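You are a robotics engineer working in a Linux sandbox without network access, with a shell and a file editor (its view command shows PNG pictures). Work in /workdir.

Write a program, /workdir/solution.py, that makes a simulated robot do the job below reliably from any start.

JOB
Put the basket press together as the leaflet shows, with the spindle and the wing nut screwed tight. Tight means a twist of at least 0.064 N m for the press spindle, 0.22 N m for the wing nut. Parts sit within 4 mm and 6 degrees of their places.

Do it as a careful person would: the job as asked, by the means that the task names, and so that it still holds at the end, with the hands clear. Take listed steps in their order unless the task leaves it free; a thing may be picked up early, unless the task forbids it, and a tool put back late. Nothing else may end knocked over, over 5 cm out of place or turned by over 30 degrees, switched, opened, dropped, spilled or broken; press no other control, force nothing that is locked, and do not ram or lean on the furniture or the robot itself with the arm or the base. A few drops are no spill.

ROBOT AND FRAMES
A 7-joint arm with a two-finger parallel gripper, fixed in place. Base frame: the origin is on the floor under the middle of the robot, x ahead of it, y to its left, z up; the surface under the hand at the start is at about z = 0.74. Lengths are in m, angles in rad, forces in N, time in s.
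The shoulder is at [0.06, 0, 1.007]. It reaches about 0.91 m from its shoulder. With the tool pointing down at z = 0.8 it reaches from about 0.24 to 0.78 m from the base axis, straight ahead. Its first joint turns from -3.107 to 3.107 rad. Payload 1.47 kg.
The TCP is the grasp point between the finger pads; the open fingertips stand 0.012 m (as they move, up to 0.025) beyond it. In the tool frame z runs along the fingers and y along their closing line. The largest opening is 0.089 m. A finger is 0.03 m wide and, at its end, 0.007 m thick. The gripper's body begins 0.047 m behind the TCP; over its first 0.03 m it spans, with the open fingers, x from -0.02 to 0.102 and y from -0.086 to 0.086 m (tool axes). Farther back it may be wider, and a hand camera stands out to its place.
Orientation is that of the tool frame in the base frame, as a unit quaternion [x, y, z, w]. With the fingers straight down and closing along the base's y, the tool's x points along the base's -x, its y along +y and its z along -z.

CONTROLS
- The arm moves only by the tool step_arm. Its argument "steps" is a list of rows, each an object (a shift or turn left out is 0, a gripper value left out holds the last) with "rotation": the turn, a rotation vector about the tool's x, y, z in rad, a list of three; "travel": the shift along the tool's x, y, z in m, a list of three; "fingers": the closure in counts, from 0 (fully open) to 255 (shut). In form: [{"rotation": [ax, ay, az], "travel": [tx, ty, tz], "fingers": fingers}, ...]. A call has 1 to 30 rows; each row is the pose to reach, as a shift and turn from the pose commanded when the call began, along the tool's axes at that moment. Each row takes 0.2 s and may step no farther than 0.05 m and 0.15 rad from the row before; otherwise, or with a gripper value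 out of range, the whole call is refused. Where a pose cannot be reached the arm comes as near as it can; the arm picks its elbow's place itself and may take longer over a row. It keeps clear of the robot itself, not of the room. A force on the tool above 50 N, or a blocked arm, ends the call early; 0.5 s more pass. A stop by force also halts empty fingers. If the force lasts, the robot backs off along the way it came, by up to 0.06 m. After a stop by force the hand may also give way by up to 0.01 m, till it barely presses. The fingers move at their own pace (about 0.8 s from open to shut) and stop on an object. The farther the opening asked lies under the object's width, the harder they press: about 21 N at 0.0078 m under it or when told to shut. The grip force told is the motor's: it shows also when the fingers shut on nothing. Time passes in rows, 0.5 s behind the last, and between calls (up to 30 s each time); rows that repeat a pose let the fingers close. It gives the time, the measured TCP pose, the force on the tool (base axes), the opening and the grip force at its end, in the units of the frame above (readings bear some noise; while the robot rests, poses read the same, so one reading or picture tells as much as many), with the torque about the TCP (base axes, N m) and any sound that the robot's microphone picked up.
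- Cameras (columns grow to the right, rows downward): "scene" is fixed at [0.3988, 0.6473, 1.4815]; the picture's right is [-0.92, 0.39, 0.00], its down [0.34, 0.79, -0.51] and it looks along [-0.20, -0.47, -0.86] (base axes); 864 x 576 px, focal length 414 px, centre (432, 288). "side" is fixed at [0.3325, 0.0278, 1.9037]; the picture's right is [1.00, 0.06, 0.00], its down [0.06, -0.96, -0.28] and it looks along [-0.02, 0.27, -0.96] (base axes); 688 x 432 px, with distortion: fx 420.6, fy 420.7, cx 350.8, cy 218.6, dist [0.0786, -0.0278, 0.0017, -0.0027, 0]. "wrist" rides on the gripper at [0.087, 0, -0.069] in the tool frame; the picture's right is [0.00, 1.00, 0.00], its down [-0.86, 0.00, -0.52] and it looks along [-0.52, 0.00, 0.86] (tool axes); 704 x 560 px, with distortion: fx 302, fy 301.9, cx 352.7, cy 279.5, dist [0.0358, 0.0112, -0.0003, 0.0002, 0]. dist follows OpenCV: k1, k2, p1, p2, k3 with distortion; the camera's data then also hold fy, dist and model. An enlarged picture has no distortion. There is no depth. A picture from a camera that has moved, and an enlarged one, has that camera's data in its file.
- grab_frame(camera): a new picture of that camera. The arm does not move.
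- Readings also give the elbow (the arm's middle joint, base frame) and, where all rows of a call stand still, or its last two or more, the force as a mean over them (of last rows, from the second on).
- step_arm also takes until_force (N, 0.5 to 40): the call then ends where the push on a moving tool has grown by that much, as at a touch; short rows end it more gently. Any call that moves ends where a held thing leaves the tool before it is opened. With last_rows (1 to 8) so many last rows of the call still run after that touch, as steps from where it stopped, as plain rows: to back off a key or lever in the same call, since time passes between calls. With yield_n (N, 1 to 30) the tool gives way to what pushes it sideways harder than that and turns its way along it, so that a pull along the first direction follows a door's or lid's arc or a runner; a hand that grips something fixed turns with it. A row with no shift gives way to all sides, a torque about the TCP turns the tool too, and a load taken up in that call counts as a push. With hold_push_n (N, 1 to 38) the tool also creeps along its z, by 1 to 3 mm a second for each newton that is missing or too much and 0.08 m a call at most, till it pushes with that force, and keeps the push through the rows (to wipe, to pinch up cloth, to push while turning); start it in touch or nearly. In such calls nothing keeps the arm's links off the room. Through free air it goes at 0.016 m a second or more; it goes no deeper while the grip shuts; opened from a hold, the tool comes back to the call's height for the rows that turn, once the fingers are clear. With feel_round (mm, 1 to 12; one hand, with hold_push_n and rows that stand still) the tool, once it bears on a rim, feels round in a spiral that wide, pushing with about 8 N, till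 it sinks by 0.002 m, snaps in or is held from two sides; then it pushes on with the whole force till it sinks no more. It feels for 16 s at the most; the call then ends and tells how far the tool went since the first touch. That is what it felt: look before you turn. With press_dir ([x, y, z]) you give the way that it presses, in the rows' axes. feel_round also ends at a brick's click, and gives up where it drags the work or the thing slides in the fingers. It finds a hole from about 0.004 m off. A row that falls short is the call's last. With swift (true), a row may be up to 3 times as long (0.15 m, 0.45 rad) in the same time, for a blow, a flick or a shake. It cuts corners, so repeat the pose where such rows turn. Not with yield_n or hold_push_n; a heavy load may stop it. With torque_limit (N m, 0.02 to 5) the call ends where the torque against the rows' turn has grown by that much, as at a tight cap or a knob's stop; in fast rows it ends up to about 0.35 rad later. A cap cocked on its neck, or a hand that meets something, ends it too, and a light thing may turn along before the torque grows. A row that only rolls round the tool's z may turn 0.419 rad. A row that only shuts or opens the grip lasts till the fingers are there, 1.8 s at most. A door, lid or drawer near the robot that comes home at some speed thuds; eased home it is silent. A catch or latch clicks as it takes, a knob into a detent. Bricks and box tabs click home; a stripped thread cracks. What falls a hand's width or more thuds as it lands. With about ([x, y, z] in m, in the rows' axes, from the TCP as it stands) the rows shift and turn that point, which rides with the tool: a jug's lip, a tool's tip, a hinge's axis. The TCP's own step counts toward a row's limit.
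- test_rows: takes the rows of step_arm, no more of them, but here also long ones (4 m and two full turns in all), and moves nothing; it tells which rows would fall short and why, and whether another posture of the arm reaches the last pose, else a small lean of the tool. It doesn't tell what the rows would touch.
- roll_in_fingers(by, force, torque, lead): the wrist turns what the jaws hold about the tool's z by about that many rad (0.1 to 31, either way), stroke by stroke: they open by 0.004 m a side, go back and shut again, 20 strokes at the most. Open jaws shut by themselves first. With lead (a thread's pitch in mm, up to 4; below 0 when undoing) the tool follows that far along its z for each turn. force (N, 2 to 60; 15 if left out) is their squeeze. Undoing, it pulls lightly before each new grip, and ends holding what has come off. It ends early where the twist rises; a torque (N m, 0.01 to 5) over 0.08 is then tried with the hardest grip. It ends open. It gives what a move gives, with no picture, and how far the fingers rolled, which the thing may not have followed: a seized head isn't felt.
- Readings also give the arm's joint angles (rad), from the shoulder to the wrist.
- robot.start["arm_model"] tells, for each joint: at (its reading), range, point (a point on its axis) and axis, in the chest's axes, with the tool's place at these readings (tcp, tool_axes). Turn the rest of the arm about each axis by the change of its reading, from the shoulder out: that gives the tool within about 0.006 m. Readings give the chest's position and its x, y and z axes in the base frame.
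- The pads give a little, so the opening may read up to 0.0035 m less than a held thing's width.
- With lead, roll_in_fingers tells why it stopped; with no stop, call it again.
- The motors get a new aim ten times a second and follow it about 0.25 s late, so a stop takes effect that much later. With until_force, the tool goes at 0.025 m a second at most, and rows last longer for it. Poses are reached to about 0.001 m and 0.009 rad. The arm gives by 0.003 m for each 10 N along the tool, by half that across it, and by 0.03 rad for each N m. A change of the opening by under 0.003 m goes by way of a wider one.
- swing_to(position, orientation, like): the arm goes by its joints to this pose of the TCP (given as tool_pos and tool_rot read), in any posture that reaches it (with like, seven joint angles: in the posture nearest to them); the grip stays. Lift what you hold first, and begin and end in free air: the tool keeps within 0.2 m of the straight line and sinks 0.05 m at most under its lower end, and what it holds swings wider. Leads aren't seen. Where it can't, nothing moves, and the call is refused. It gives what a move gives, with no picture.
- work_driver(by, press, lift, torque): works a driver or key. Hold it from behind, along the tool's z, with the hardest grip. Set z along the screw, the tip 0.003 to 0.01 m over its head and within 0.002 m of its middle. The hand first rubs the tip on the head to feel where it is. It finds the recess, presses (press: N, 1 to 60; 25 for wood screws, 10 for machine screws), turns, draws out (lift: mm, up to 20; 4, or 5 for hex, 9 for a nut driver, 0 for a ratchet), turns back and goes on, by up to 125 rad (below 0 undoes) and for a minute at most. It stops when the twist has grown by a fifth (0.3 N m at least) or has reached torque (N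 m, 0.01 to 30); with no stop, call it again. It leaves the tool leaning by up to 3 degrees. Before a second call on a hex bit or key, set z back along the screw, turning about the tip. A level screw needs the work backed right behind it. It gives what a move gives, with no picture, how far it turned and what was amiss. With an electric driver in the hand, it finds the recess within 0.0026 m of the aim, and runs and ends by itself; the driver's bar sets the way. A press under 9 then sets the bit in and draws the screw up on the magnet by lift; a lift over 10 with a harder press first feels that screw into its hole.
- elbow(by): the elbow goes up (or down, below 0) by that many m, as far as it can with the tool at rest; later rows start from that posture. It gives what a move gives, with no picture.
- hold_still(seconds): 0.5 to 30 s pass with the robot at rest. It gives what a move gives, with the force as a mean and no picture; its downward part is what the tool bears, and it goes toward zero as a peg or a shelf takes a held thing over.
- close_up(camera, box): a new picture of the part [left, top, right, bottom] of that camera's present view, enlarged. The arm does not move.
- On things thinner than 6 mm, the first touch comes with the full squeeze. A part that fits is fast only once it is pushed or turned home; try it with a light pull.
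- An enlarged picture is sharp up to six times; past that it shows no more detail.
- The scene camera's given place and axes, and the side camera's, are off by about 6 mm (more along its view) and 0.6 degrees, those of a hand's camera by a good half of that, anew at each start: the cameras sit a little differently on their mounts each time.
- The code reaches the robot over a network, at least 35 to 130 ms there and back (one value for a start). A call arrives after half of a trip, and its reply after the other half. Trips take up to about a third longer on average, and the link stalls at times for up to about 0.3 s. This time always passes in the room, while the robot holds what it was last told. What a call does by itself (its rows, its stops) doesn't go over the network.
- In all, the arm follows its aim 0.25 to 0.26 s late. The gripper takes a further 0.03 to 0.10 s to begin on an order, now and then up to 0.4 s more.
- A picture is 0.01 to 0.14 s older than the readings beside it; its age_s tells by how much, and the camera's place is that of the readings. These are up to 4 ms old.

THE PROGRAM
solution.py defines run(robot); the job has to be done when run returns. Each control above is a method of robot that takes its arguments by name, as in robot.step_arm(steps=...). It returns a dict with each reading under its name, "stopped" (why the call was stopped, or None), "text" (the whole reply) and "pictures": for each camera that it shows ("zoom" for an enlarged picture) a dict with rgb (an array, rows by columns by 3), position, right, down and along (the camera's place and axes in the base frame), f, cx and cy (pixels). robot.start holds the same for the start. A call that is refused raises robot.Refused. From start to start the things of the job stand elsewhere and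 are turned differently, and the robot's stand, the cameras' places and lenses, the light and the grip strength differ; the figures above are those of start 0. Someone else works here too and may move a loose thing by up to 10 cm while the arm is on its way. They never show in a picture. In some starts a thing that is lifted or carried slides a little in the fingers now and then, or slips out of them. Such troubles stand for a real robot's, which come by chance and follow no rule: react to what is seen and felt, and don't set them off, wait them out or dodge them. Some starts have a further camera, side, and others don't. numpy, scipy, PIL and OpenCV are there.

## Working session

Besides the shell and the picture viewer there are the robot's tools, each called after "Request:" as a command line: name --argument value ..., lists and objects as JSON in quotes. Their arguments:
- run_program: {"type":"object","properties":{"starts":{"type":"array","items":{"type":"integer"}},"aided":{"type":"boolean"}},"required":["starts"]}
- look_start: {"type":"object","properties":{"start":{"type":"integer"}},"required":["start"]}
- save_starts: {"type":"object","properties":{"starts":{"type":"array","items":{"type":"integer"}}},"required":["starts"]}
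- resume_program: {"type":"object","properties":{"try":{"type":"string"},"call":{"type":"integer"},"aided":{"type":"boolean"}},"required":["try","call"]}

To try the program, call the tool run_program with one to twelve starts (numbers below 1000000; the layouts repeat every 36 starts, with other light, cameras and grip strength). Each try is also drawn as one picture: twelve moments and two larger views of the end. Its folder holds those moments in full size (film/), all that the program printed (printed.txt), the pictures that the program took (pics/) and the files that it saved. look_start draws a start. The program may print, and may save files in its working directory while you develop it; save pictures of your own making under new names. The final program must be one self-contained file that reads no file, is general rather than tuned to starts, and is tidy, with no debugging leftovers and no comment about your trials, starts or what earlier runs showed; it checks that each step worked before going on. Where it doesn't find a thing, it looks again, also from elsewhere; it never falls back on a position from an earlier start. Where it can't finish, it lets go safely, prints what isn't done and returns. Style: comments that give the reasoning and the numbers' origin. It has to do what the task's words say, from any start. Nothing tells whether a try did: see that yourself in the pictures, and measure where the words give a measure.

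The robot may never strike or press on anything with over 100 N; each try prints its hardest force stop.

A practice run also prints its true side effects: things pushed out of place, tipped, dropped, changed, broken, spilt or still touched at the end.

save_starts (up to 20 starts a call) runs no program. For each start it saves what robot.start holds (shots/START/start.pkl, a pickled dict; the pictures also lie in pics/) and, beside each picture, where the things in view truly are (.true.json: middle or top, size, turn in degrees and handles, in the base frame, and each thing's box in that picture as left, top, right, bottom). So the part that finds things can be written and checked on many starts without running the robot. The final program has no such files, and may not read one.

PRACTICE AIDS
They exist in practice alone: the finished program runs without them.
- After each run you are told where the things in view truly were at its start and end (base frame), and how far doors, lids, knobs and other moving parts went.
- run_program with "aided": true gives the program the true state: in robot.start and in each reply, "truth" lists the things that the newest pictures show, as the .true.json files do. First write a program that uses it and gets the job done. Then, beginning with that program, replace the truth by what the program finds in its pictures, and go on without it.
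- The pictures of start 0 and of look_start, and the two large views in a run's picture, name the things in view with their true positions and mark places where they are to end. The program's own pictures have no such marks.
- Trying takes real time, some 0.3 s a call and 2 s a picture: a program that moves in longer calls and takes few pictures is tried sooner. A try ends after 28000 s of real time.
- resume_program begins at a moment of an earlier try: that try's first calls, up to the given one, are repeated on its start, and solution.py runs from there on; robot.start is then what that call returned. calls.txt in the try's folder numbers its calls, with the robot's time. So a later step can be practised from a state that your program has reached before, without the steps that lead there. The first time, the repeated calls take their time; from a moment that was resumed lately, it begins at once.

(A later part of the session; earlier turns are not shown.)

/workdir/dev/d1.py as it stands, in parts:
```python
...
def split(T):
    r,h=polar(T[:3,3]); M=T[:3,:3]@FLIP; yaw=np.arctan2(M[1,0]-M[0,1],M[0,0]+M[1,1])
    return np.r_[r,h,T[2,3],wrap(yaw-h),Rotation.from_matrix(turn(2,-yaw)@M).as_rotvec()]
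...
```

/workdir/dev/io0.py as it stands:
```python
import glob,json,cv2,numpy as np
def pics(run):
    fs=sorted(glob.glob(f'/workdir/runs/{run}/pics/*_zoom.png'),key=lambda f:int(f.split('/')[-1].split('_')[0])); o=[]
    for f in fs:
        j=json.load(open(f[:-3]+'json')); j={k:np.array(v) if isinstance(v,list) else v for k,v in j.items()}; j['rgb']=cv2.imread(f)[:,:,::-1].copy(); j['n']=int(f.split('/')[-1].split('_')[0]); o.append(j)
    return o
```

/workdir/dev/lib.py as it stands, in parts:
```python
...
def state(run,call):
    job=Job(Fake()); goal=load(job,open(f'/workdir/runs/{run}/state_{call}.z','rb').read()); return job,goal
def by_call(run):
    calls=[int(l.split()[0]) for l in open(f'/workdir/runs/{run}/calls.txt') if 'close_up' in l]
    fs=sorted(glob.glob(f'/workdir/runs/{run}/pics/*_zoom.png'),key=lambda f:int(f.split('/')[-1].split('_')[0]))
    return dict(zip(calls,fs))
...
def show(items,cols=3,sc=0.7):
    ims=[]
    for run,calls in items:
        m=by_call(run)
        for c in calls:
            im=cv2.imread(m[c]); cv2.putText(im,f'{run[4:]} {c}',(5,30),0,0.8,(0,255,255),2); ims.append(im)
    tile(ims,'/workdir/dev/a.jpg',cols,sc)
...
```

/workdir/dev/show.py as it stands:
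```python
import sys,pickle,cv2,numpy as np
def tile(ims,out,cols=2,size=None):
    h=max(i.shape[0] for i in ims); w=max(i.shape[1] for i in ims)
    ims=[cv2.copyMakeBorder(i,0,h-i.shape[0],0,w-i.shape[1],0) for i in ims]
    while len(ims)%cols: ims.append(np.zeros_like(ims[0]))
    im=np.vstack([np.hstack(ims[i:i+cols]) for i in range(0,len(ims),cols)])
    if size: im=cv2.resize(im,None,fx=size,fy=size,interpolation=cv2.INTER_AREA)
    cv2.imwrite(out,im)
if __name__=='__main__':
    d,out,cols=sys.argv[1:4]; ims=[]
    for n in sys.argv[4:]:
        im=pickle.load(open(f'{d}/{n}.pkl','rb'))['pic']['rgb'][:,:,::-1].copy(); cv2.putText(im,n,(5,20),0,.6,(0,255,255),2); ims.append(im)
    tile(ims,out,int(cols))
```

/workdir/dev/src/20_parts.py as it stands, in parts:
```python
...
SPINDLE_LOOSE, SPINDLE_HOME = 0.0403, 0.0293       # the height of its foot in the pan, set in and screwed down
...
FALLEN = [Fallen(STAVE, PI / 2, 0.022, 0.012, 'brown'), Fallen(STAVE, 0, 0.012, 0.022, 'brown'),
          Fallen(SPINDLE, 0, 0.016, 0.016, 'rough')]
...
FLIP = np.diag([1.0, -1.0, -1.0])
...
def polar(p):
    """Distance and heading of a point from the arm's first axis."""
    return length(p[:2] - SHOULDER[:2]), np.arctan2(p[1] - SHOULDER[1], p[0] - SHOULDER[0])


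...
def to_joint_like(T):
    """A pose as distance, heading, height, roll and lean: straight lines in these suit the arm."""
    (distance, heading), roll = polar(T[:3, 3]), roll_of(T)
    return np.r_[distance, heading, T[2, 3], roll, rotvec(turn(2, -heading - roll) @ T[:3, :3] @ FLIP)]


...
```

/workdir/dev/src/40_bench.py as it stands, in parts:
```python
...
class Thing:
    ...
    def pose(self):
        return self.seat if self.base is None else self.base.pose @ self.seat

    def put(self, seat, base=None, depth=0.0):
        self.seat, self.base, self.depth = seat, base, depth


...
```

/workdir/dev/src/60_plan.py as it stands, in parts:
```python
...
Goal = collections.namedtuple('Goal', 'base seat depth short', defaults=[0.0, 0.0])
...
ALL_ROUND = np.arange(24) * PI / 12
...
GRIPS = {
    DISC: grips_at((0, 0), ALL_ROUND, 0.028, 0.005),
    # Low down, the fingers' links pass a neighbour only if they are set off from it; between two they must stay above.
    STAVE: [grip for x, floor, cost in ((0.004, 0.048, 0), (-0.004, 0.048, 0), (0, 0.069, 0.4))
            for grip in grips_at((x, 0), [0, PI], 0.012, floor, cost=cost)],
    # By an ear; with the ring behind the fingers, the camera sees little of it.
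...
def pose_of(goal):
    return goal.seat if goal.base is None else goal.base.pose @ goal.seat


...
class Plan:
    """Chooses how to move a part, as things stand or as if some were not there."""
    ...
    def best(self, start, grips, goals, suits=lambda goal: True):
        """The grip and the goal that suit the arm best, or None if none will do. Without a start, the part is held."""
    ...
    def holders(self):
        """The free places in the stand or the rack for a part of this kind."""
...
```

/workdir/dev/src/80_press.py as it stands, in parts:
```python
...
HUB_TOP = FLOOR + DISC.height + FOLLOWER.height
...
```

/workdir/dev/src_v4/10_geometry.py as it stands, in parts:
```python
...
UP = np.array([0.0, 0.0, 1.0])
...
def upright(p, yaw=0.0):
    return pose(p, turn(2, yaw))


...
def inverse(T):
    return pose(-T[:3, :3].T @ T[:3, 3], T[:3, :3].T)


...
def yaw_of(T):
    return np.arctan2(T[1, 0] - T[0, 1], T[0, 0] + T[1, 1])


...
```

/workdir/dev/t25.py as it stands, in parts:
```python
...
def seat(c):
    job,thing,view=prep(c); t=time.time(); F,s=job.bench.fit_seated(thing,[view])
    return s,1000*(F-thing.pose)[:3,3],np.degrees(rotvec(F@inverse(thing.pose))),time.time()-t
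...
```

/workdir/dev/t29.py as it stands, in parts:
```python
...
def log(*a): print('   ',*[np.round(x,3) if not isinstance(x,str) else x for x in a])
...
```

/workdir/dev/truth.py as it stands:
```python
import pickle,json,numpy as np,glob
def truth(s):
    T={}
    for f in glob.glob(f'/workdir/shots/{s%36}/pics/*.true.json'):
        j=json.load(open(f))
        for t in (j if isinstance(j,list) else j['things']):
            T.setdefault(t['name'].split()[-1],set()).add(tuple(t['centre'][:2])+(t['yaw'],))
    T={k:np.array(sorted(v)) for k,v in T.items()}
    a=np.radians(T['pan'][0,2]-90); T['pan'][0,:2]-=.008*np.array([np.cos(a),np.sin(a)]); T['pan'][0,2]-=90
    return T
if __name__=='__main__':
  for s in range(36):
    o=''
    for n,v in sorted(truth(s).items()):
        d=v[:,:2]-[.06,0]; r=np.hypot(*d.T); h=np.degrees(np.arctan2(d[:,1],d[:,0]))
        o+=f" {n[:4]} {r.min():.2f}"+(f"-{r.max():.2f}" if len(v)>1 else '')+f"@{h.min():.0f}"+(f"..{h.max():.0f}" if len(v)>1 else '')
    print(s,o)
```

```bash
cd /workdir && grep -n -A14 "DROP spindle" runs/023_start12/log.txt | cut -c1-200; echo; grep -n -A60 "DROP spindle" runs/023_start26/log.txt | cut -c1-200; ls runs/023_start12 | head -80; ls runs/023_start12/pics | tail
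```

```text
239:[421 708] DROP spindle [0.435 0.605 0.74 ] 2.76
240-[424 712] MISHAP the spindle dropped on purpose 0.00 [0.313 0.649 0.954] [0.2, 0.7, 0.6]
241-[424 712] == mishap q [ 1.6  0.9 -0.3  0.9 -0.7  1.4  0.3]
242-[429 718] cand 0.02 0.71 0.61 [0.326 0.645] 2.82
243-[429 718] cand 0.02 0.52 0.30 [0.383 0.627] 2.83
244-[429 718] found spindle [0.326 0.645 0.74 ] 2.82 0.02
245-[429 718] == step the spindle q [ 1.1  0.2 -0.1  1.4  0.   0.9 -0. ]
246-[429 718] take spindle [0.326 0.645 0.74 ] pick [ 0.698  1.171  0.771 -1.496 -0.     0.49   0.   ] place [ 0.69  -0.156  0.849 -0.05   0.    -1.081 -0.   ] stand
247-[432 725] track spindle 0.67 [-4.2  0.5] -0.02
248-[437 733] gripped 15.60 [-0.003  0.745  0.352] [-1.0, -0.3, 1.8] 21.40
249-[438 734] way 0.78 0.84 0.85 0.86 0.88 0.95 1.02 1.02 1.02 1.02 1.02 1.02 1.02 0.92
250-[441 744] in hand spindle 0.61 [-50.5   0.5  24.4] [-0.2  5.6 -0.4] 15.60
251-[441 744] track stand 0.87 [0.418 2.236] 0.01
252-[441 744] way 0.92 0.97
253-[443 745] in hand spindle 0.59 [-1.31   0.02   1.302] [-0.002 -0.29   0.003] 15.60

225:[398 675] DROP spindle [0.51 0.47 0.74] 2.43
226-[401 680] MISHAP the spindle dropped on purpose 0.00 [0.41  0.553 0.958] [0.4, 0.5, 0.9]
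227-[401 680] == mishap q [ 1.6  0.9 -0.6  1.1 -0.4  1.4  0.1]
228-[406 685] cand 0.20 0.79 0.41 [0.813 0.272] 0.00
229-[406 685] cand 0.02 0.58 0.50 [0.473 0.567] 2.36
230-[406 685] found spindle [0.473 0.567 0.74 ] 2.36 0.02
231-[406 685] == step the spindle q [ 1.3  0.2 -0.5  1.5  0.2  0.9 -0.1]
232-[406 685] take spindle [0.473 0.567 0.74 ] pick [ 0.699  0.911  0.771 -1.693 -0.     0.49   0.   ] place [ 0.687 -0.276  0.864 -0.125  0.    -1.081 -0.   ] stand
233-[409 693] track spindle 0.55 [-1.1  5.2] -0.00
234-[414 700] gripped 16.20 [-0.662  0.593  0.631] [0.0, -0.1, -0.2] 27.50
235-[415 701] way 0.78 0.85 0.86 0.87 0.88 0.90 0.90 0.91 0.91 0.91 0.93 0.93 0.93
236-[418 710] in hand spindle 0.39 [-82.7   0.5  39.2] [-0.098 -1.55  -0.238] 15.50
237-[418 710] MISHAP the spindle the spindle doesn't sit in the fingers as it was taken 15.50 [ 0.722 -0.187  0.935] [0.6, 0.4, -3.0]
238-[418 710] == mishap q [ 0.3  0.6 -0.6  2.1 -0.1 -0.5  0.5]
239-[421 712] == step the spindle q [ 0.3  0.5 -0.6  2.1 -0.1 -0.4  0.4]
240-[421 712] way 0.96 0.96
241-[423 714] in hand spindle 0.40 [-83.3   0.8  40.2] [-0.109 -1.387 -0.174] 15.50
242-[423 714] MISHAP the spindle the spindle doesn't sit in the fingers as it was taken 15.50 [ 0.722 -0.187  0.934] [-0.2, 0.8, -2.5]
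243-[423 714] == mishap q [ 0.3  0.6 -0.6  2.1 -0.1 -0.5  0.5]
244-[426 716] == step the spindle q [ 0.3  0.5 -0.7  2.1 -0.1 -0.4  0.4]
245-[426 716] way 0.96 0.96
246-[428 716] in hand spindle 0.42 [-81.2   0.4  39.8] [-0.052 -0.283 -0.152] 15.50
247-[428 716] MISHAP the spindle the spindle doesn't sit in the fingers as it was taken 15.50 [ 0.72  -0.187  0.934] [0.1, 0.5, -2.8]
248-[428 716] == mishap q [ 0.3  0.6 -0.6  2.1 -0.1 -0.5  0.4]
249-[431 718] == step the spindle q [ 0.3  0.5 -0.6  2.1 -0.1 -0.4  0.4]
250-[431 718] way 0.96 0.96
251-[433 719] in hand spindle 0.41 [-80.    0.3  38.5] [-0.056 -0.307 -0.147] 15.50
252-[433 719] MISHAP the spindle the spindle doesn't sit in the fingers as it was taken 15.50 [ 0.72  -0.187  0.932] [-0.1, -1.2, -2.9]
253-[433 719] == mishap q [ 0.3  0.6 -0.6  2.1 -0.1 -0.5  0.4]
254-[436 721] == step the spindle q [ 0.3  0.5 -0.6  2.1 -0.1 -0.5  0.4]
255-[436 721] way 0.96 0.96
256-[438 722] in hand spindle 0.38 [-83.1  -0.6  39.9] [ 0.147 -1.499  0.161] 15.50
257-[438 722] MISHAP the spindle the spindle doesn't sit in the fingers as it was taken 15.50 [ 0.721 -0.189  0.933] [0.1, -0.5, -2.5]
258-[438 722] == mishap q [ 0.3  0.6 -0.6  2.1 -0.1 -0.5  0.4]
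259-[441 724] == step the spindle q [ 0.3  0.5 -0.6  2.1 -0.1 -0.4  0.4]
260-[441 724] way 0.96 0.96
261-[443 725] in hand spindle 0.38 [-83.    0.1  40.3] [-0.019 -1.205 -0.114] 15.50
262-[443 725] MISHAP the spindle the spindle doesn't sit in the fingers as it was taken 15.50 [ 0.721 -0.188  0.933] [0.2, -0.2, -3.5]
263-[443 725] == mishap q [ 0.2  0.6 -0.6  2.1 -0.1 -0.5  0.4]
264-[446 727] == step the spindle q [ 0.3  0.5 -0.6  2.1 -0.1 -0.4  0.4]
265-[446 727] way 0.96 0.96
266-[448 728] in hand spindle 0.40 [-83.1   0.5  40.6] [-0.109 -1.    -0.225] 15.50
267-[448 728] MISHAP the spindle the spindle doesn't sit in the fingers as it was taken 15.50 [ 0.721 -0.187  0.935] [-0.8, -0.6, -2.6]
268-[448 728] == mishap q [ 0.3  0.6 -0.6  2.1 -0.1 -0.5  0.5]
269-[451 730] == step the spindle q [ 0.3  0.5 -0.6  2.1 -0.1 -0.4  0.4]
270-[451 730] way 0.96 0.96
271-[453 731] in hand spindle 0.44 [-77.5   0.4  37.7] [-0.063  0.616 -0.129] 15.50
272-[453 731] MISHAP the spindle the spindle doesn't sit in the fingers as it was taken 15.50 [ 0.719 -0.186  0.933] [0.3, -0.4, -3.7]
273-[453 731] == mishap q [ 0.3  0.6 -0.6  2.1 -0.1 -0.5  0.4]
274-[456 733] == step the spindle q [ 0.3  0.5 -0.6  2.1 -0.1 -0.4  0.4]
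275-[456 733] way 0.96 0.96
276-[458 734] in hand spindle 0.40 [-80.3  -0.1  39.4] [ 0.033 -0.118 -0.02 ] 15.50
277-[458 734] MISHAP the spindle the spindle doesn't sit in the fingers as it was taken 15.50 [ 0.72  -0.187  0.934] [0.1, 0.0, -2.4]
278-[458 734] == mishap q [ 0.3  0.6 -0.6  2.1 -0.1 -0.5  0.4]
279-[461 736] == step the spindle q [ 0.3  0.5 -0.6  2.1 -0.1 -0.5  0.4]
280-[461 736] way 0.96 0.96
281-[463 737] in hand spindle 0.42 [-79.4   0.8  39.1] [-0.153  0.033 -0.251] 15.50
282-[463 737] MISHAP the spindle the spindle doesn't sit in the fingers as it was taken 15.50 [ 0.72  -0.186  0.934] [-0.3, 0.6, -1.4]
283-[463 737] == mishap q [ 0.3  0.6 -0.6  2.1 -0.1 -0.5  0.4]
284-[466 739] == step the spindle q [ 0.3  0.5 -0.6  2.1 -0.1 -0.4  0.4]
285-[466 739] way 0.96 0.96
calls.txt
film
film.png
log.txt
pics
printed.txt
solution.py
state_100.z
state_115.z
state_119.z
state_131.z
state_135.z
state_150.z
state_156.z
state_171.z
state_176.z
state_18.z
state_191.z
state_195.z
state_209.z
state_213.z
state_227.z
state_232.z
state_247.z
state_251.z
state_266.z
state_270.z
state_286.z
state_292.z
state_307.z
state_311.z
state_326.z
state_33.z
state_330.z
state_345.z
state_349.z
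state_364.z
state_37.z
state_370.z
state_385.z
state_390.z
state_405.z
state_409.z
state_424.z
state_429.z
state_465.z
state_485.z
state_494.z
state_497.z
state_506.z
state_509.z
state_51.z
state_518.z
state_521.z
state_530.z
state_533.z
state_541.z
state_544.z
state_553.z
state_556.z
state_565.z
state_568.z
state_577.z
state_58.z
state_580.z
state_589.z
state_592.z
state_601.z
state_604.z
state_613.z
state_616.z
state_73.z
state_77.z
state_92.z
653_zoom.json
653_zoom.png
657_zoom.json
657_zoom.png
664_scene.json
664_scene.png
665_zoom.json
665_zoom.png
669_zoom.json
669_zoom.png
```

```bash
cd /workdir && sed -n 250,285p runs/023_start12/log.txt | cut -c1-220; cd dev && cat > t30.py <<'E'
from lib import *
m=by_call('023_start12'); print([c for c in m if 425<c<500])
m2=by_call('023_start26'); print([c for c in m2 if 400<c<430])
show([('023_start12',[c for c in m if 429<=c<490][:9]),('023_start26',[c for c in m2 if 404<c<421][:3])],cols=4,sc=0.6)
E
python3 t30.py
```

```text
[441 744] in hand spindle 0.61 [-50.5   0.5  24.4] [-0.2  5.6 -0.4] 15.60
[441 744] track stand 0.87 [0.418 2.236] 0.01
[441 744] way 0.92 0.97
[443 745] in hand spindle 0.59 [-1.31   0.02   1.302] [-0.002 -0.29   0.003] 15.60
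[443 745] track stand 0.38 [-0.  -3.5] -0.01
[443 745] way 0.98 1.04 1.12
[445 747] way 1.14 1.14 1.14 1.14 1.14
[447 750] found stand [ 0.764 -0.112  0.74 ] 1.36 0.04
[447 750] way 1.14 1.14 1.14 1.14 1.14
[449 754] in hand spindle 0.72 [-28.7   0.3  18.4] [-0.074 -0.31  -0.185] 15.60
[449 754] track stand 0.39 [-0.319 -2.559] -0.00
[449 754] way 0.98 1.04 1.12
[451 756] way 1.14 1.14 1.14 1.14 1.14
[453 759] found stand [ 0.764 -0.112  0.74 ] 1.37 0.04
[453 759] way 1.14 1.14 1.14 1.14 1.14
[455 762] in hand spindle 0.60 [ 0.048 -0.123 -0.068] [-0.029  0.213 -0.073] 15.60
[455 762] track stand 0.43 [-1.7 -3.3] -0.01
[455 762] way 1.01 1.04 1.12
[457 765] way 1.14 1.14 1.14 1.14 1.14
[459 768] found stand [ 0.764 -0.112  0.74 ] 1.37 0.04
[459 768] way 1.14 1.14 1.14 1.14 1.14
[461 771] in hand spindle 0.58 [ 2.234  0.01  -1.619] [-0.124  2.309 -0.261] 15.60
[461 771] track stand 0.45 [-0.298  0.062] -0.00
[466 782] lowered True -50.13 [ 0.375 -1.932] [1.3, -0.6, -0.2]
[469 785] track stand 0.52 [-0.094 -0.643] -0.00
[469 785] measure spindle 0.47 [ 0.034 -0.028 -1.239] [ 0.136  0.151 -0.036]
[469 785] NOT SEATED
[470 788] swing from [-0.293  0.389  0.012  1.831 -1.192 -0.072  1.161] [-0.775  0.22   0.667  1.7   -0.431  0.339  0.368]
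[471 791] swung to [-0.18   0.211  0.028  1.096 -0.005  1.833  0.007] None
[473 795] track stand 0.46 [0.367 0.427] 0.00
[473 795] measure spindle 0.21 [-0.329 -0.403 -1.224] [ 0.155  0.152 -0.033]
[473 795] NOT SEATED
[475 800] track stand 0.50 [-0.599  0.563] 0.00
[475 800] measure spindle 0.08 [-0.323 -0.105 -0.029] [-0.157 -0.595  0.001]
[475 800] NOT SEATED
[477 804] cand 0.02 0.64 0.38 [ 0.903 -0.13 ] 2.81
[426, 429, 432, 441, 443, 445, 447, 449, 451, 453, 455, 457, 459, 461, 469, 473, 475, 477, 479, 481, 483, 485, 488, 496]
[403, 406, 409, 418, 420, 423, 425, 428]
```

View /workdir/dev/a.jpg

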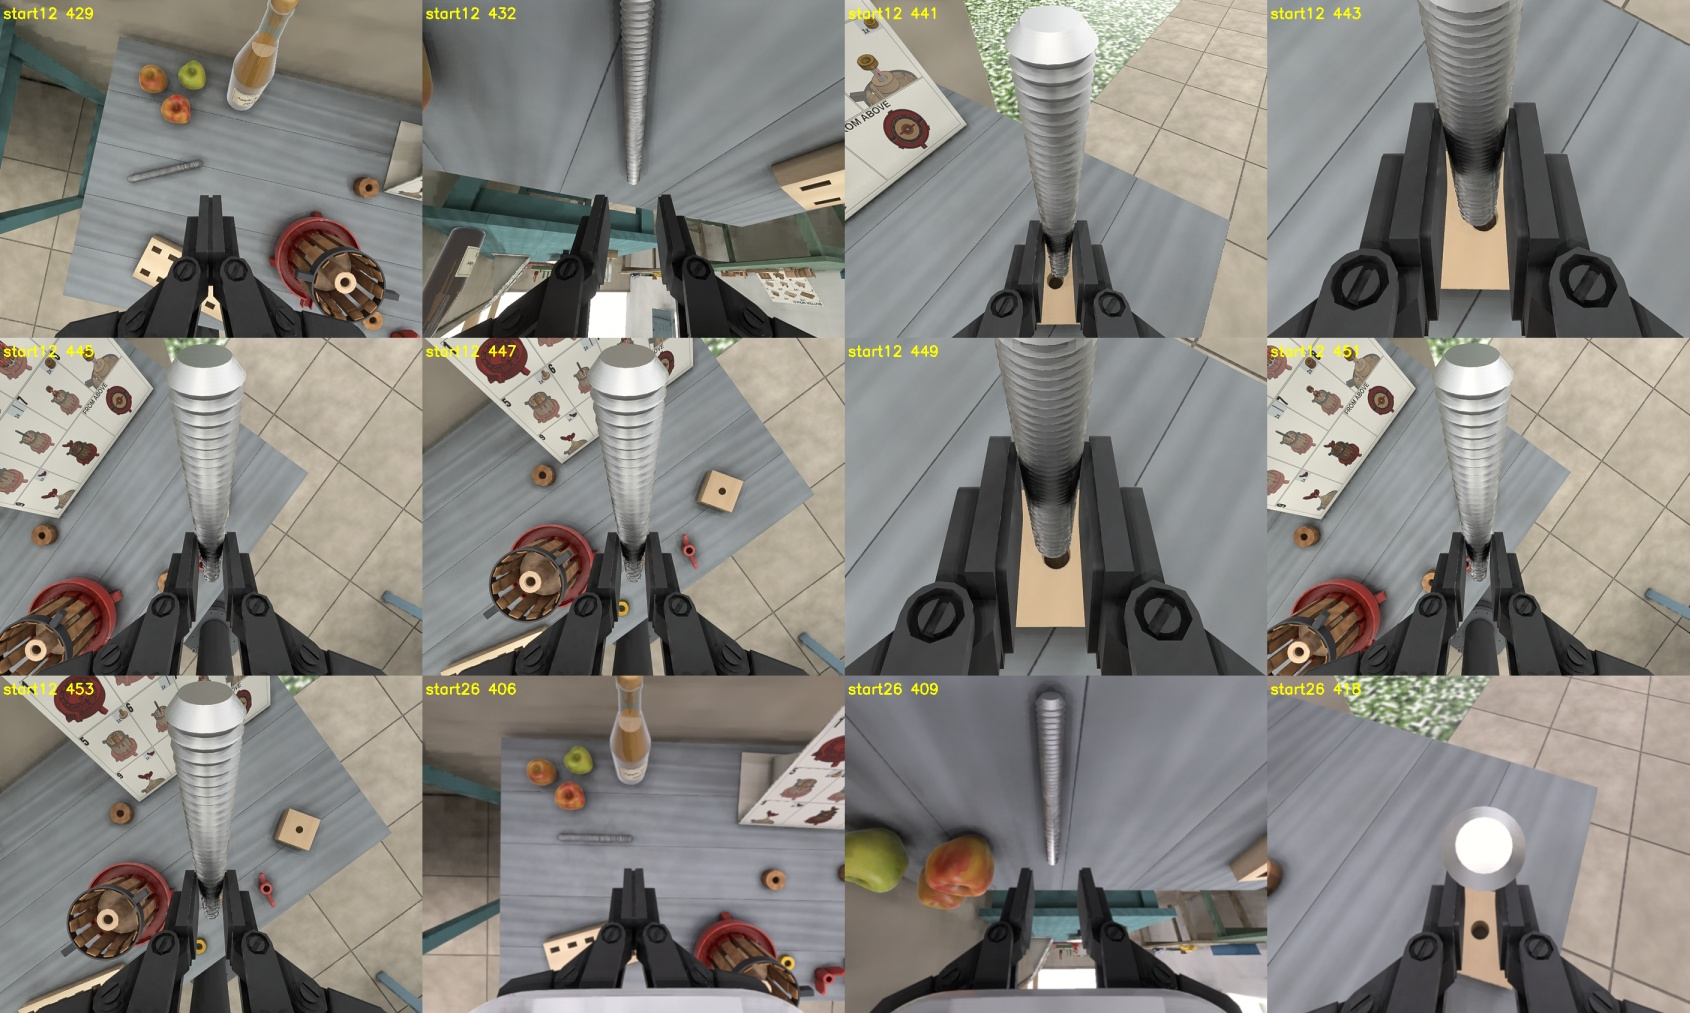

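```bash
cd /workdir/dev && cat > t30.py <<'E'
from lib import *
show([('023_start12',[455,461,469,473,475,477,479,481,483,485,488,496])],cols=4,sc=0.6)
E
python3 t30.py; sed -n 455,470p ../runs/023_start12/calls.txt | cut -c1-200; grep -n "spindle" ../runs/023_start23/log.txt | cut -c1-200 | head -40;  grep -n "spindle" ../runs/023_start5/log.txt | cut -c1-200 | head -40
```

```text
455 762.5 s close_up
456 764.9 s step_arm
457 765.0 s close_up
458 767.5 s step_arm
459 767.5 s close_up
460 771.1 s step_arm
461 771.2 s close_up
462 773.4 s step_arm
463 774.3 s step_arm
464 775.1 s step_arm
465 776.1 s step_arm
466 781.8 s step_arm
467 782.8 s step_arm
468 785.4 s step_arm
469 785.4 s close_up
470 788.1 s step_arm
232:[395 652] == step the spindle q [-0.4 -0.1  0.5  2.2  0.   1.  -0.2]
233:[395 652] take spindle [ 0.448 -0.351  0.744] pick [ 0.524 -0.735  0.909 -0.017  0.     0.    -0.   ] place [ 0.444  0.11   0.945 -0.076  0.     0.    -0.   ] pan
237:[406 673] DROP spindle [0.645 0.245 0.74 ] -1.53
238:[409 677] MISHAP the spindle dropped on purpose 0.20 [0.651 0.115 0.955] [-0.9, -0.5, -0.7]
242:[414 682] found spindle [0.609 0.097 0.74 ] 1.75 0.02
243:[414 682] == step the spindle q [-0.1  0.2  0.5  1.6 -0.1  0.9  0.1]
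244:[414 682] take spindle [0.609 0.097 0.74 ] pick [ 0.56   0.264  0.77  -1.659 -0.    -0.768 -0.   ] place [ 0.601 -0.292  0.77   1.339 -0.    -0.768 -0.   ] None
245:[417 690] track spindle 0.47 [-0.1  5.3] -0.02
256:[423 701] found spindle [0.601 0.141 0.74 ] 1.69 0.02
257:[423 701] MISHAP the spindle the spindle has moved 26.00 [ 0.513 -0.059  1.141] [0.2, -0.1, -0.1]
259:[426 703] == step the spindle q [-0.2 -0.4  0.   2.1  0.   1.  -0. ]
260:[426 703] take spindle [0.601 0.141 0.74 ] pick [ 0.566  0.325  0.767  1.361  0.     0.    -0.   ] place [ 0.66   0.276  0.767 -0.8    0.     0.     0.   ] None
261:[429 710] track spindle 0.47 [2.6 3.6] -0.05
266:[431 715] found spindle [0.603 0.139 0.74 ] 1.67 0.02
267:[431 715] MISHAP the spindle the spindle has moved 26.00 [0.599 0.14  1.14 ] [1.3, -0.6, -0.1]
269:[434 718] == step the spindle q [ 0.1 -0.1  0.1  1.8  0.   0.9 -0. ]
270:[434 718] take spindle [0.603 0.139 0.74 ] pick [ 0.568  0.321  0.767  1.348  0.     0.    -0.   ] place [ 0.66   0.276  0.767 -0.8    0.     0.     0.   ] None
271:[437 724] track spindle 0.52 [-1.  6.] 0.00
274:[445 739] in hand spindle 0.52 [0.163 0.123 1.214] [-0.016 -0.196  0.132] 15.80
276:[453 748] track spindle 0.70 [-6.   4.5] -0.01
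277:[453 748] measure spindle 0.71 [-0.423  0.211 -0.807] [0.234 0.409 0.041]
278:[453 748] == step the spindle q [ 0.4  0.8 -0.2  1.3  0.2  1.   0.7]
279:[453 748] take spindle [0.654 0.204 0.74 ] pick [ 0.622  0.344  0.77  -0.873 -0.    -0.78  -0.   ] place [ 0.54  -0.765  0.852 -0.775  0.     0.791 -0.   ] stand
280:[456 752] track spindle 0.60 [ 4.2 -1.9] 0.03
283:[464 767] in hand spindle 0.47 [-0.192  0.042 -0.342] [-0.644 -0.04   0.64 ] 15.70
287:[472 778] measure spindle 0.71 [-0.153  0.257  0.028] [ 0.171  0.075 -0.   ]
288:[472 778] == step the spindle q [-0.8  0.9 -0.4  0.7  0.7  2.2  0.6]
289:[472 778] take spindle [ 0.449 -0.352  0.744] pick [ 0.524 -0.736  0.909 -0.017  0.     0.     0.   ] place [ 0.444  0.11   0.945 -0.076  0.     0.    -0.   ] pan
293:[483 797] in hand spindle 0.77 [-0.1 -1.1 23.1] [-0.046  0.209  0.002] 15.40
300:[491 807] in hand spindle 0.67 [0.3 0.5 5. ] [ -0.1 -13.4  -0.1] 15.40
303:[493 809] in hand spindle 0.70 [ 0.879 -0.455 -0.962] [-0.156  0.867 -0.037] 15.40
307:[501 823] measure spindle 0.75 [-0.042 -0.18   1.613] [-0.069  0.268  0.001]
308:[501 823] == step tightening the spindle q [ 0.2 -0.3 -0.1  2.2 -0.1  1.   0.1]
313:[513 898] measure spindle 0.87 [ 0.022 -0.042  1.448] [-0.059  0.367 -0.001]
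314:[513 898] == step tightening the spindle q [ 0.1 -0.1 -0.   2.   0.   1.2  0. ]
320:[525 946] measure spindle 0.87 [-0.016 -0.099  1.263] [-0.098  0.467 -0.   ]
442:[752 1285] end spindle 0.96 [-0.031 -0.02  -0.458] [0.086 0.019 0.   ]
243:[412 716] == step the spindle q [ 0.5  0.2  0.   1.9 -0.   1.   0.1]
244:[412 716] take spindle [ 0.7   -0.114  0.744] pick [ 0.65  -0.176  0.909 -0.114  0.     0.    -0.   ] place [ 0.538  0.523  0.945 -0.12   0.     0.     0.   ] pan
248:[424 740] DROP spindle [0.48  0.515 0.74 ] -2.95
249:[427 745] MISHAP the spindle dropped on purpose 0.00 [0.354 0.493 0.954] [-0.5, -0.5, 0.4]
255:[432 750] found spindle [0.379 0.554 0.74 ] 0.21 0.02
256:[432 750] == step the spindle q [ 0.9  0.3  0.   1.4 -0.   0.9  0. ]
257:[432 750] take spindle [0.379 0.554 0.74 ] pick [ 0.632  1.061  0.769 -0.85  -0.    -0.9   -0.   ] place [ 0.652 -0.144  0.853  1.424 -0.     0.671  0.   ] stand
258:[435 755] track spindle 0.55 [-3.6 -3.6] -0.03
261:[444 772] in hand spindle 0.66 [-3.9  0.4 -4.8] [ 0.084 -0.302 -0.129] 15.90
264:[446 773] in hand spindle 0.63 [0.185 0.171 0.438] [ 0.09  -0.133 -0.098] 15.90
268:[453 782] in hand spindle 0.69 [-0.027 -0.556  0.015] [ 0.244 -0.373 -0.099] 15.90
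270:[456 787] measure spindle 0.75 [0.244 0.27  0.79 ] [-0.325  0.02  -0.   ]
271:[456 787] == step the spindle q [ 0.1  0.9  0.   0.8 -0.6  1.7 -1.2]
272:[456 787] take spindle [ 0.699 -0.115  0.744] pick [ 0.649 -0.178  0.909 -0.077  0.     0.     0.   ] place [ 0.538  0.523  0.945 -0.12   0.     0.     0.   ] pan
276:[464 804] in hand spindle 0.63 [-0.184 -0.12  -0.184] [-0.009  0.212  0.001] 16.30
280:[472 820] measure spindle 0.75 [-0.123 -0.067  1.402] [-0.119  0.083  0.   ]
281:[472 820] == step tightening the spindle q [ 0.3  0.2  0.3  1.6 -0.1  1.3  0.2]
286:[484 894] measure spindle 0.74 [-0.138  0.002  0.766] [-0.121  0.12  -0.   ]
287:[484 894] == step tightening the spindle q [ 0.3  0.2  0.2  1.6 -0.   1.3  0. ]
293:[496 943] measure spindle 0.71 [-0.154  0.072  0.587] [-0.127  0.146 -0.   ]
418:[720 1297] end spindle 0.96 [-0.04  -0.012 -0.251] [-0.009 -0.015  0.   ]
```

View /workdir/dev/a.jpg

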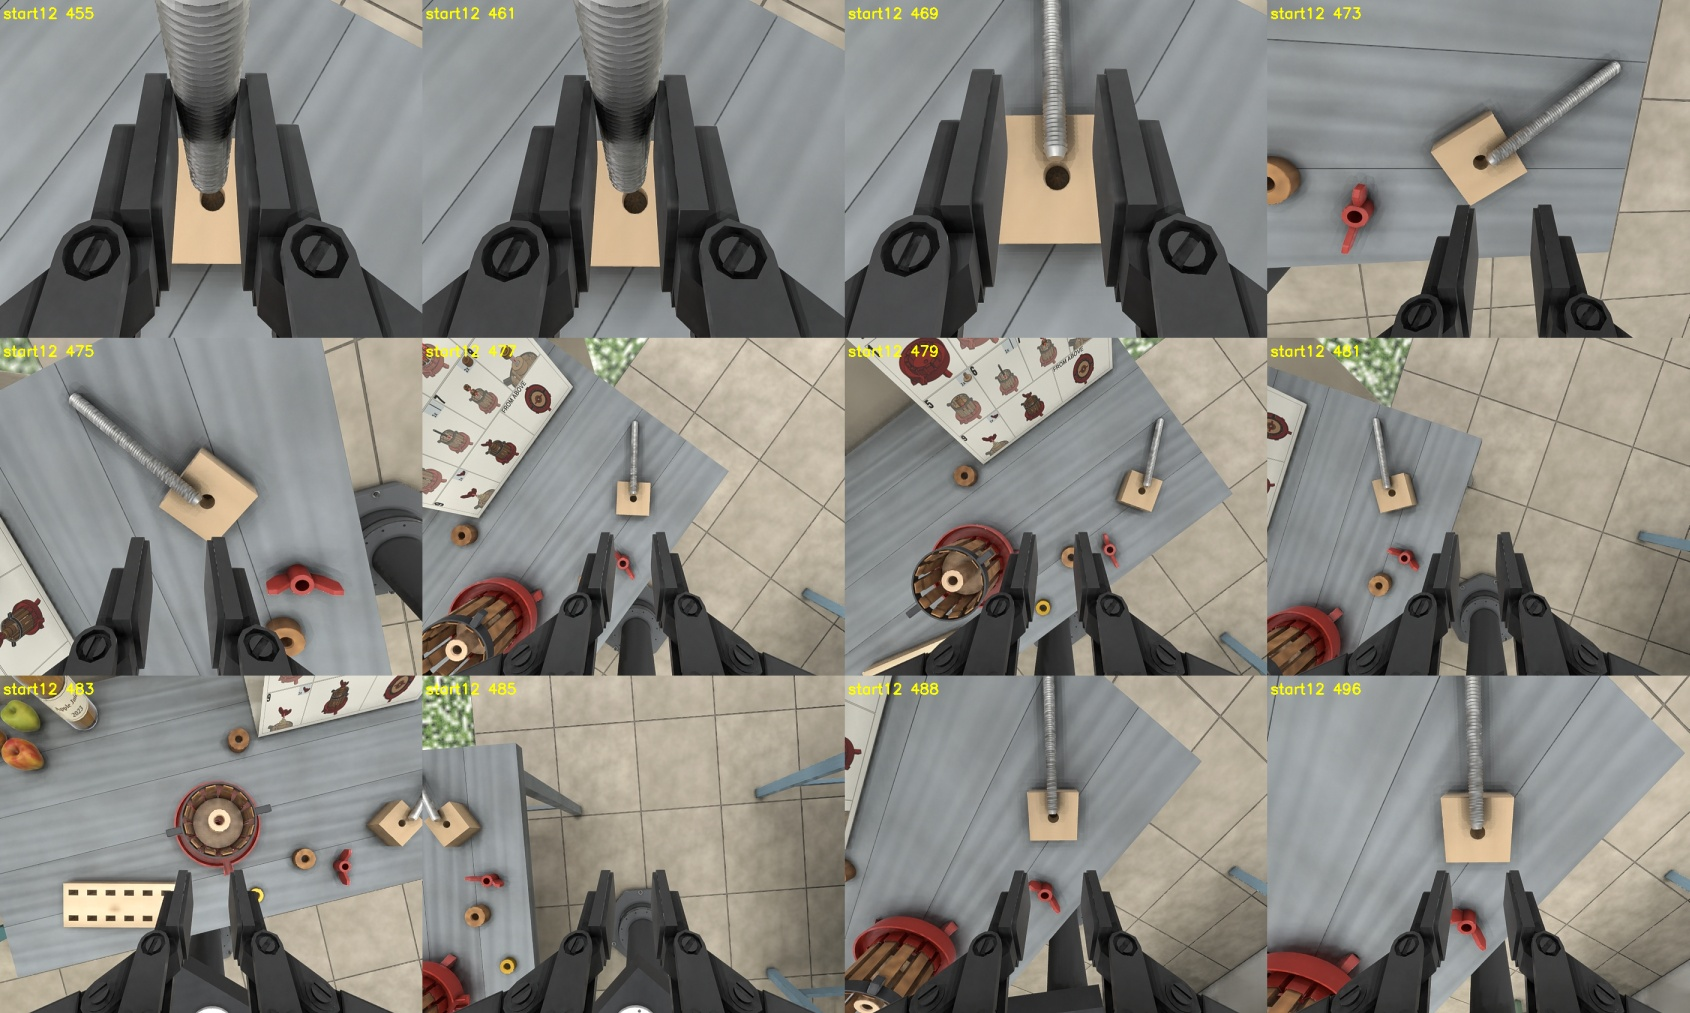

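```bash
cd /workdir && for r in 017 018 019 020 021; do echo "== $r: $(ls -d runs/${r}_* | wc -l) tries"; grep -h "MISHAP\|NOT SEATED" runs/${r}_*/log.txt | sed -E 's/^\[[0-9 ]+\] //; s/ [-0-9.]+ \[.*//; s/stave [0-9]+/stave/' | sort | uniq -c | sort -rn; done; cat dev/stats.py | head -30; cat dev/last.sh
```

```text
== 017: 10 tries
      1 NOT SEATED
      1 MISHAP stave the stave doesn't go down
      1 MISHAP follower stopped in row 9: the held thing left the tool; the commanded pose is now the measured one
      1 MISHAP drain disc the fingers missed the drain disc
      1 MISHAP drain disc stopped in row 8: the held thing left the tool; the commanded pose is now the measured one
      1 MISHAP drain disc stopped in row 7: the held thing left the tool; the commanded pose is now the measured one
== 018: 12 tries
     11 MISHAP stave the arm fell short
      9 NOT SEATED
      6 MISHAP the wing nut the wing nut doesn't sit in the fingers as it was taken
      3 MISHAP the spindle the spindle doesn't go down
      2 MISHAP the drain disc the drain disc has moved
      1 MISHAP the spindle the spindle has moved
      1 MISHAP the lower block stopped in row 7: the held thing left the tool
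      1 MISHAP the hoop stopped in row 4: the held thing left the tool
      1 MISHAP the follower the follower has moved
      1 MISHAP the follower the fingers missed the follower
      1 MISHAP the follower stopped in row 7: the held thing left the tool
      1 MISHAP the drain disc the fingers missed the drain disc
      1 MISHAP the drain disc stopped in row 8: the held thing left the tool
      1 MISHAP stave stopped in row 21: the held thing left the tool
== 019: 1 tries
== 020: 12 tries
      1 MISHAP the washer the washer has moved
      1 MISHAP the washer the fingers missed the washer
      1 MISHAP the washer stopped in row 7: the held thing left the tool
      1 MISHAP the lower block stopped in row 13: the held thing left the tool
      1 MISHAP the follower the follower has moved
      1 MISHAP the follower the fingers missed the follower
      1 MISHAP the follower stopped in row 8: the held thing left the tool
      1 MISHAP the drain disc the fingers missed the drain disc
      1 MISHAP the drain disc the drain disc has moved
== 021: 12 tries
      2 MISHAP the drain disc the fingers missed the drain disc
      2 MISHAP the drain disc the drain disc has moved
      1 NOT SEATED
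      1 MISHAP the washer stopped in row 9: the held thing left the tool
      1 MISHAP the upper block the fingers missed the block
      1 MISHAP the upper block the block has moved
      1 MISHAP the upper block stopped in row 19: the held thing left the tool
      1 MISHAP the upper block stopped in row 12: the held thing left the tool
      1 MISHAP the follower the follower has moved
      1 MISHAP the follower the fingers missed the follower
      1 MISHAP stave the stave doesn't sit in the fingers as it was taken
      1 MISHAP stave stopped in row 11: the held thing left the tool
import sys,glob,re,numpy as np,collections
S=collections.defaultdict(list)
for d in sorted(sum((glob.glob(f'/workdir/runs/{r}_start*') for r in sys.argv[1:]),[])):
    last=False
    for l in open(d+'/log.txt'):
        if 'the last look' in l: last=True
        m=re.match(r'\[(\d+) (\d+)\] (in hand|measure|track) (.*?) (-?\d\.\d\d) \[(.*?)\] (?:\[(.*?)\])?',l)
        if m:
            p=np.array(m[6].split(),float); r=np.array((m[7] or '0').split(),float)
            S[('end ' if last else '')+m[3]+' '+m[4]].append((float(m[5]),np.hypot(*p[:2]),p[2] if len(p)>2 else 0,abs(r).max()))
for k,v in sorted(S.items()):
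    v=np.array(v); print(f'{k:24}{len(v):4} sup',np.sort(v[:,0])[:4],np.median(v[:,0]).round(2),'xy',np.sort(v[:,1])[-2:].round(1),'z',v[:,2].min().round(1),v[:,2].max().round(1),'rot',v[:,3].max().round(1))
d=$(ls -d /workdir/runs/* | tail -1); echo $d; cat $d/printed.txt | cut -c1-${1:-300}
```

```bash
cd /workdir/dev && cat t11.py t29.py ed.py; cat > t31.py <<'E'
from lib import *
import re,sys
from multiprocessing import Pool
FS=FALLEN[2]
def one(d):
    run=d.split('/')[-1]
    c=[int(re.match(r'\[(\d+)',l)[1]) for l in open(d+'/log.txt') if '== step the spindle' in l]
    if not c: return run,None
    job,_=state(run,c[0]); b=job.bench; th=b.spindle
    th.shape=FS; th.put(upright((0,0,0)))
    plan=Plan(b,th)
    res=[]
    grips=[g for g in GRIPS[FS] if abs(yaw_of(g.seat[:3,:3]@FLIP))<1]
    res.append(bool(plan.best(None,grips,plan.holders())))
    for short in (0.01,0.02,0.03,0.04):
        goals=[Goal(b.pan,upright(SPINDLE_LOOSE*UP,yaw)@inverse(FS.rest),HUB_TOP-SPINDLE_LOOSE,short) for yaw in ALL_ROUND]
        leg=plan.best(None,grips,goals)
        res.append(leg and (np.round(to_joint_like(pose_of(leg[1])@leg[0].seat)[3:],2).tolist()))
    return run,round(polar(b.stand.pose[:3,3])[0],2),round(polar(b.pan.pose[:3,3])[0],2),res
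for r in Pool(4).map(one,sorted(glob.glob('/workdir/runs/02[01]_*'))): print(r)
E
nproc; time python3 t31.py
```

```text
from lib import *
import sys,os
def dry(job,verbose=False):
    b=job.bench
    def pick(thing,grip,goal):
        A=thing.pose@spin(grip.skew)@grip.seat; B=pose_of(goal)@grip.seat; pl=Plan(b,thing)
        lean=np.degrees(PI-lean_of(A))
        if verbose or goal.base is not b.pan or lean>30: print(f'   {job.step[:8]:8} {thing.name[:8]:8} r{polar(thing.pose[:3,3])[0]:.2f} lean {lean:.0f} skew {grip.skew} w{grip.width:.3f} roll {to_joint_like(A)[3]:.1f}>{to_joint_like(B)[3]:.1f} crowd {pl.crowding(A,grip.opening):.2f} {pl.crowding(B,grip.width+LET_GO):.2f} {"" if goal.base is b.pan else "FERRY "+str(np.round(polar(pose_of(goal)[:3,3]),2))} t {time.time()-job.t0:.1f}')
        if goal.base: goal=goal._replace(seat=goal.seat@thing.shape.rest); thing.shape=thing.shape.standing
        thing.put(goal.seat,goal.base,goal.depth); job.last=goal
    def fit(thing,goals):
        job.t0=time.time(); job.pick_for(thing,goals); return job.last.base is b.pan
    job.pick=pick; job.fit=fit
    r,h=polar(b.pan.pose[:3,3])
    if r>.635: b.pan.put(shifted(b.pan.pose,(.625-r)*level(h)))
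    for name,step in job.steps()[getattr(job,'done',0):]:
        job.step=name; job.t0=time.time()
        if name.startswith('tightening the sp'): b.spindle.put(pose(SPINDLE_HOME*UP),b.pan)
        if not step.__name__.startswith(('fit_','clear')): continue
        if name.startswith('stave') and all(s in job.fitted for s in b.staves): continue
        if name=='the drain disc' and b.disc in job.fitted: continue
        try:
            for _ in range(6):
                if step(): break
            else: print('  LOOP',name); return False
        except GiveUp as e: print('   GIVEUP',e, round(time.time()-job.t0,1)); return False
        if name.startswith('fetch'): print('   fetch check',round(time.time()-job.t0,1))
        job.fitted=b.within(b.pan)
    return True
def first_state(run):
    return min(int(f.split('_')[-1][:-2]) for f in glob.glob(f'/workdir/runs/{run}/state_*.z'))
if __name__=='__main__':
    for a in sys.argv[1:]:
        print(a)
        job=state(*(a.split(':') if ':' in a else (a,first_state(a))))[0]
        if ':' not in a: job.done=0
        dry(job)
from lib import *
def log(*a): print('   ',*[np.round(x,3) if not isinstance(x,str) else x for x in a])
import lib; lib.log=log
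ims=[]
for run,st,cs in (('022_start26',428,(433,435,437)),('022_start12',475,(480,482,484))):
    job,_=state(run,st); b=job.bench; sp=b.spindle; sp.put(upright((.5,0,TABLE))); m=by_call(run)
    V={c:View(pic(m[c]),0,job.arm.error) for c in cs}
    for k in range(3):
        t0=time.time(); ok=b.spot(sp,[V[c] for c in cs[max(0,k-1):k+1]]); print(run,cs[k],ok,sp.shape.height,sp.pose[:3,3],yaw_of(sp.pose),time.time()-t0)
    c=cs[0]; im=overlay(pic(m[c]),V[c],[(sp.shape,sp.pose)],3,b.solids(sp)); u=(V[c].pixels(sp.pose[:3,3])*3).astype(int); ims.append(im[max(0,u[1]-280):u[1]+280,max(0,u[0]-350):u[0]+350])
    ims.append(cv2.cvtColor((colours_of(V[c],b.tint)['rough']*255).astype('u1'),cv2.COLOR_GRAY2BGR))
tile(ims,'a.jpg',2)
def sub(f,a,b):
    s=open('/workdir/dev/src/'+f).read(); assert s.count(a)==1,(f,a,s.count(a)); open('/workdir/dev/src/'+f,'w').write(s.replace(a,b))
2
('020_start41', np.float64(0.65), np.float64(0.54), [True, [-1.14, 0.0, 0.67, 0.0], [-1.14, 0.0, 0.67, 0.0], [-1.14, 0.0, 0.67, 0.0], [-1.14, 0.0, 0.67, 0.0]])
('020_start42', np.float64(0.61), np.float64(0.55), [True, [-1.09, -0.0, 0.67, 0.0], [-1.09, -0.0, 0.67, 0.0], [-1.09, -0.0, 0.67, 0.0], [-1.09, -0.0, 0.67, 0.0]])
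('020_start43', np.float64(0.67), np.float64(0.56), [True, [-1.1, 0.0, 0.67, -0.0], [-1.1, 0.0, 0.67, -0.0], [-1.1, 0.0, 0.67, -0.0], [-1.1, 0.0, 0.67, -0.0]])
('020_start44', np.float64(0.5), np.float64(0.5), [True, [-0.84, 0.0, 0.67, 0.0], [-0.84, 0.0, 0.67, 0.0], [-0.84, 0.0, 0.67, 0.0], [0.67, -0.0, 0.67, -0.0]])
('020_start47', np.float64(0.61), np.float64(0.54), [True, [1.04, -0.0, 0.67, 0.0], [1.04, -0.0, 0.67, 0.0], [1.04, -0.0, 0.67, 0.0], [-0.99, 0.0, 0.67, -0.0]])
('020_start48', np.float64(0.71), np.float64(0.54), [True, [-1.01, -0.0, 0.67, -0.0], [-1.01, -0.0, 0.67, -0.0], [-1.01, -0.0, 0.67, -0.0], [-1.01, -0.0, 0.67, -0.0]])
('020_start49', np.float64(0.69), np.float64(0.48), [True, [-0.57, 0.0, 0.67, -0.0], [-0.57, 0.0, 0.67, -0.0], [-0.57, 0.0, 0.67, -0.0], [0.44, 0.0, 0.67, -0.0]])
('020_start50', np.float64(0.61), np.float64(0.51), [True, [-0.81, 0.0, 0.67, -0.0], [-0.81, 0.0, 0.67, -0.0], [-0.81, 0.0, 0.67, -0.0], [0.7, -0.0, 0.67, -0.0]])
('020_start51', np.float64(0.61), np.float64(0.61), [True, [-1.36, 0.0, 0.67, -0.0], [-1.36, 0.0, 0.67, -0.0], [-1.36, 0.0, 0.67, -0.0], [-1.36, 0.0, 0.67, -0.0]])
('020_start52', np.float64(0.66), np.float64(0.52), [True, [-1.0, -0.0, 0.67, -0.0], [-1.0, -0.0, 0.67, -0.0], [-1.0, -0.0, 0.67, -0.0], [0.77, 0.0, 0.67, -0.0]])
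('020_start53', np.float64(0.58), np.float64(0.45), [True, [0.08, -0.0, 0.67, -0.0], [0.08, -0.0, 0.67, -0.0], [0.08, -0.0, 0.67, -0.0], [0.08, -0.0, 0.67, -0.0]])
('020_start54', np.float64(0.63), np.float64(0.55), [True, [1.11, 0.0, 0.67, 0.0], [1.11, 0.0, 0.67, 0.0], [1.11, 0.0, 0.67, 0.0], [1.11, 0.0, 0.67, 0.0]])
('021_start39', np.float64(0.59), np.float64(0.63), [True, [-1.65, 0.0, 0.67, 0.0], [-1.65, 0.0, 0.67, 0.0], [-1.65, 0.0, 0.67, 0.0], [1.43, 0.0, 0.67, 0.0]])
('021_start44', np.float64(0.5), np.float64(0.5), [True, [-0.84, 0.0, 0.67, -0.0], [-0.84, 0.0, 0.67, -0.0], [-0.84, 0.0, 0.67, -0.0], [0.67, -0.0, 0.67, -0.0]])
('021_start45', np.float64(0.67), np.float64(0.58), [True, [-1.39, 0.0, 0.67, 0.0], [-1.39, 0.0, 0.67, 0.0], [-1.39, 0.0, 0.67, 0.0], [1.16, -0.0, 0.67, 0.0]])
('021_start51', np.float64(0.61), np.float64(0.61), [True, [-1.35, 0.0, 0.67, -0.0], [-1.35, 0.0, 0.67, -0.0], [-1.35, 0.0, 0.67, -0.0], [-1.35, 0.0, 0.67, -0.0]])
('021_start57', np.float64(0.62), np.float64(0.46), [True, [-0.15, -0.0, 0.67, 0.0], [-0.15, -0.0, 0.67, 0.0], [-0.15, -0.0, 0.67, 0.0], [0.1, 0.0, 0.67, -0.0]])
('021_start58', np.float64(0.64), np.float64(0.62), [True, [-1.42, 0.0, 0.67, 0.0], [-1.42, 0.0, 0.67, 0.0], [-1.42, 0.0, 0.67, 0.0], [1.4, 0.0, 0.67, -0.0]])
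('021_start61', np.float64(0.49), np.float64(0.51), [True, [-0.85, -0.0, 0.67, 0.0], [-0.85, -0.0, 0.67, 0.0], [-0.85, -0.0, 0.67, 0.0], [-0.85, -0.0, 0.67, -0.0]])
('021_start62', np.float64(0.71), np.float64(0.47), [True, [0.34, -0.0, 0.67, -0.0], [0.34, -0.0, 0.67, -0.0], [0.34, -0.0, 0.67, -0.0], [-0.16, -0.0, 0.67, 0.0]])
('021_start66', np.float64(0.57), np.float64(0.55), [True, [-1.14, 0.0, 0.67, 0.0], [-1.14, 0.0, 0.67, 0.0], [-1.14, 0.0, 0.67, 0.0], [-1.14, 0.0, 0.67, 0.0]])
('021_start69', np.float64(0.65), np.float64(0.56), [True, [1.12, -0.0, 0.67, 0.0], [1.12, -0.0, 0.67, 0.0], [1.12, -0.0, 0.67, 0.0], [1.12, -0.0, 0.67, 0.0]])
('021_start71', None)
('021_start95', np.float64(0.52), np.float64(0.44), [True, [-0.08, -0.0, 0.67, -0.0], [-0.08, -0.0, 0.67, -0.0], [-0.08, -0.0, 0.67, -0.0], [-0.08, -0.0, 0.67, -0.0]])
real	0m4.869s
user	0m8.985s
sys	0m0.127s
```

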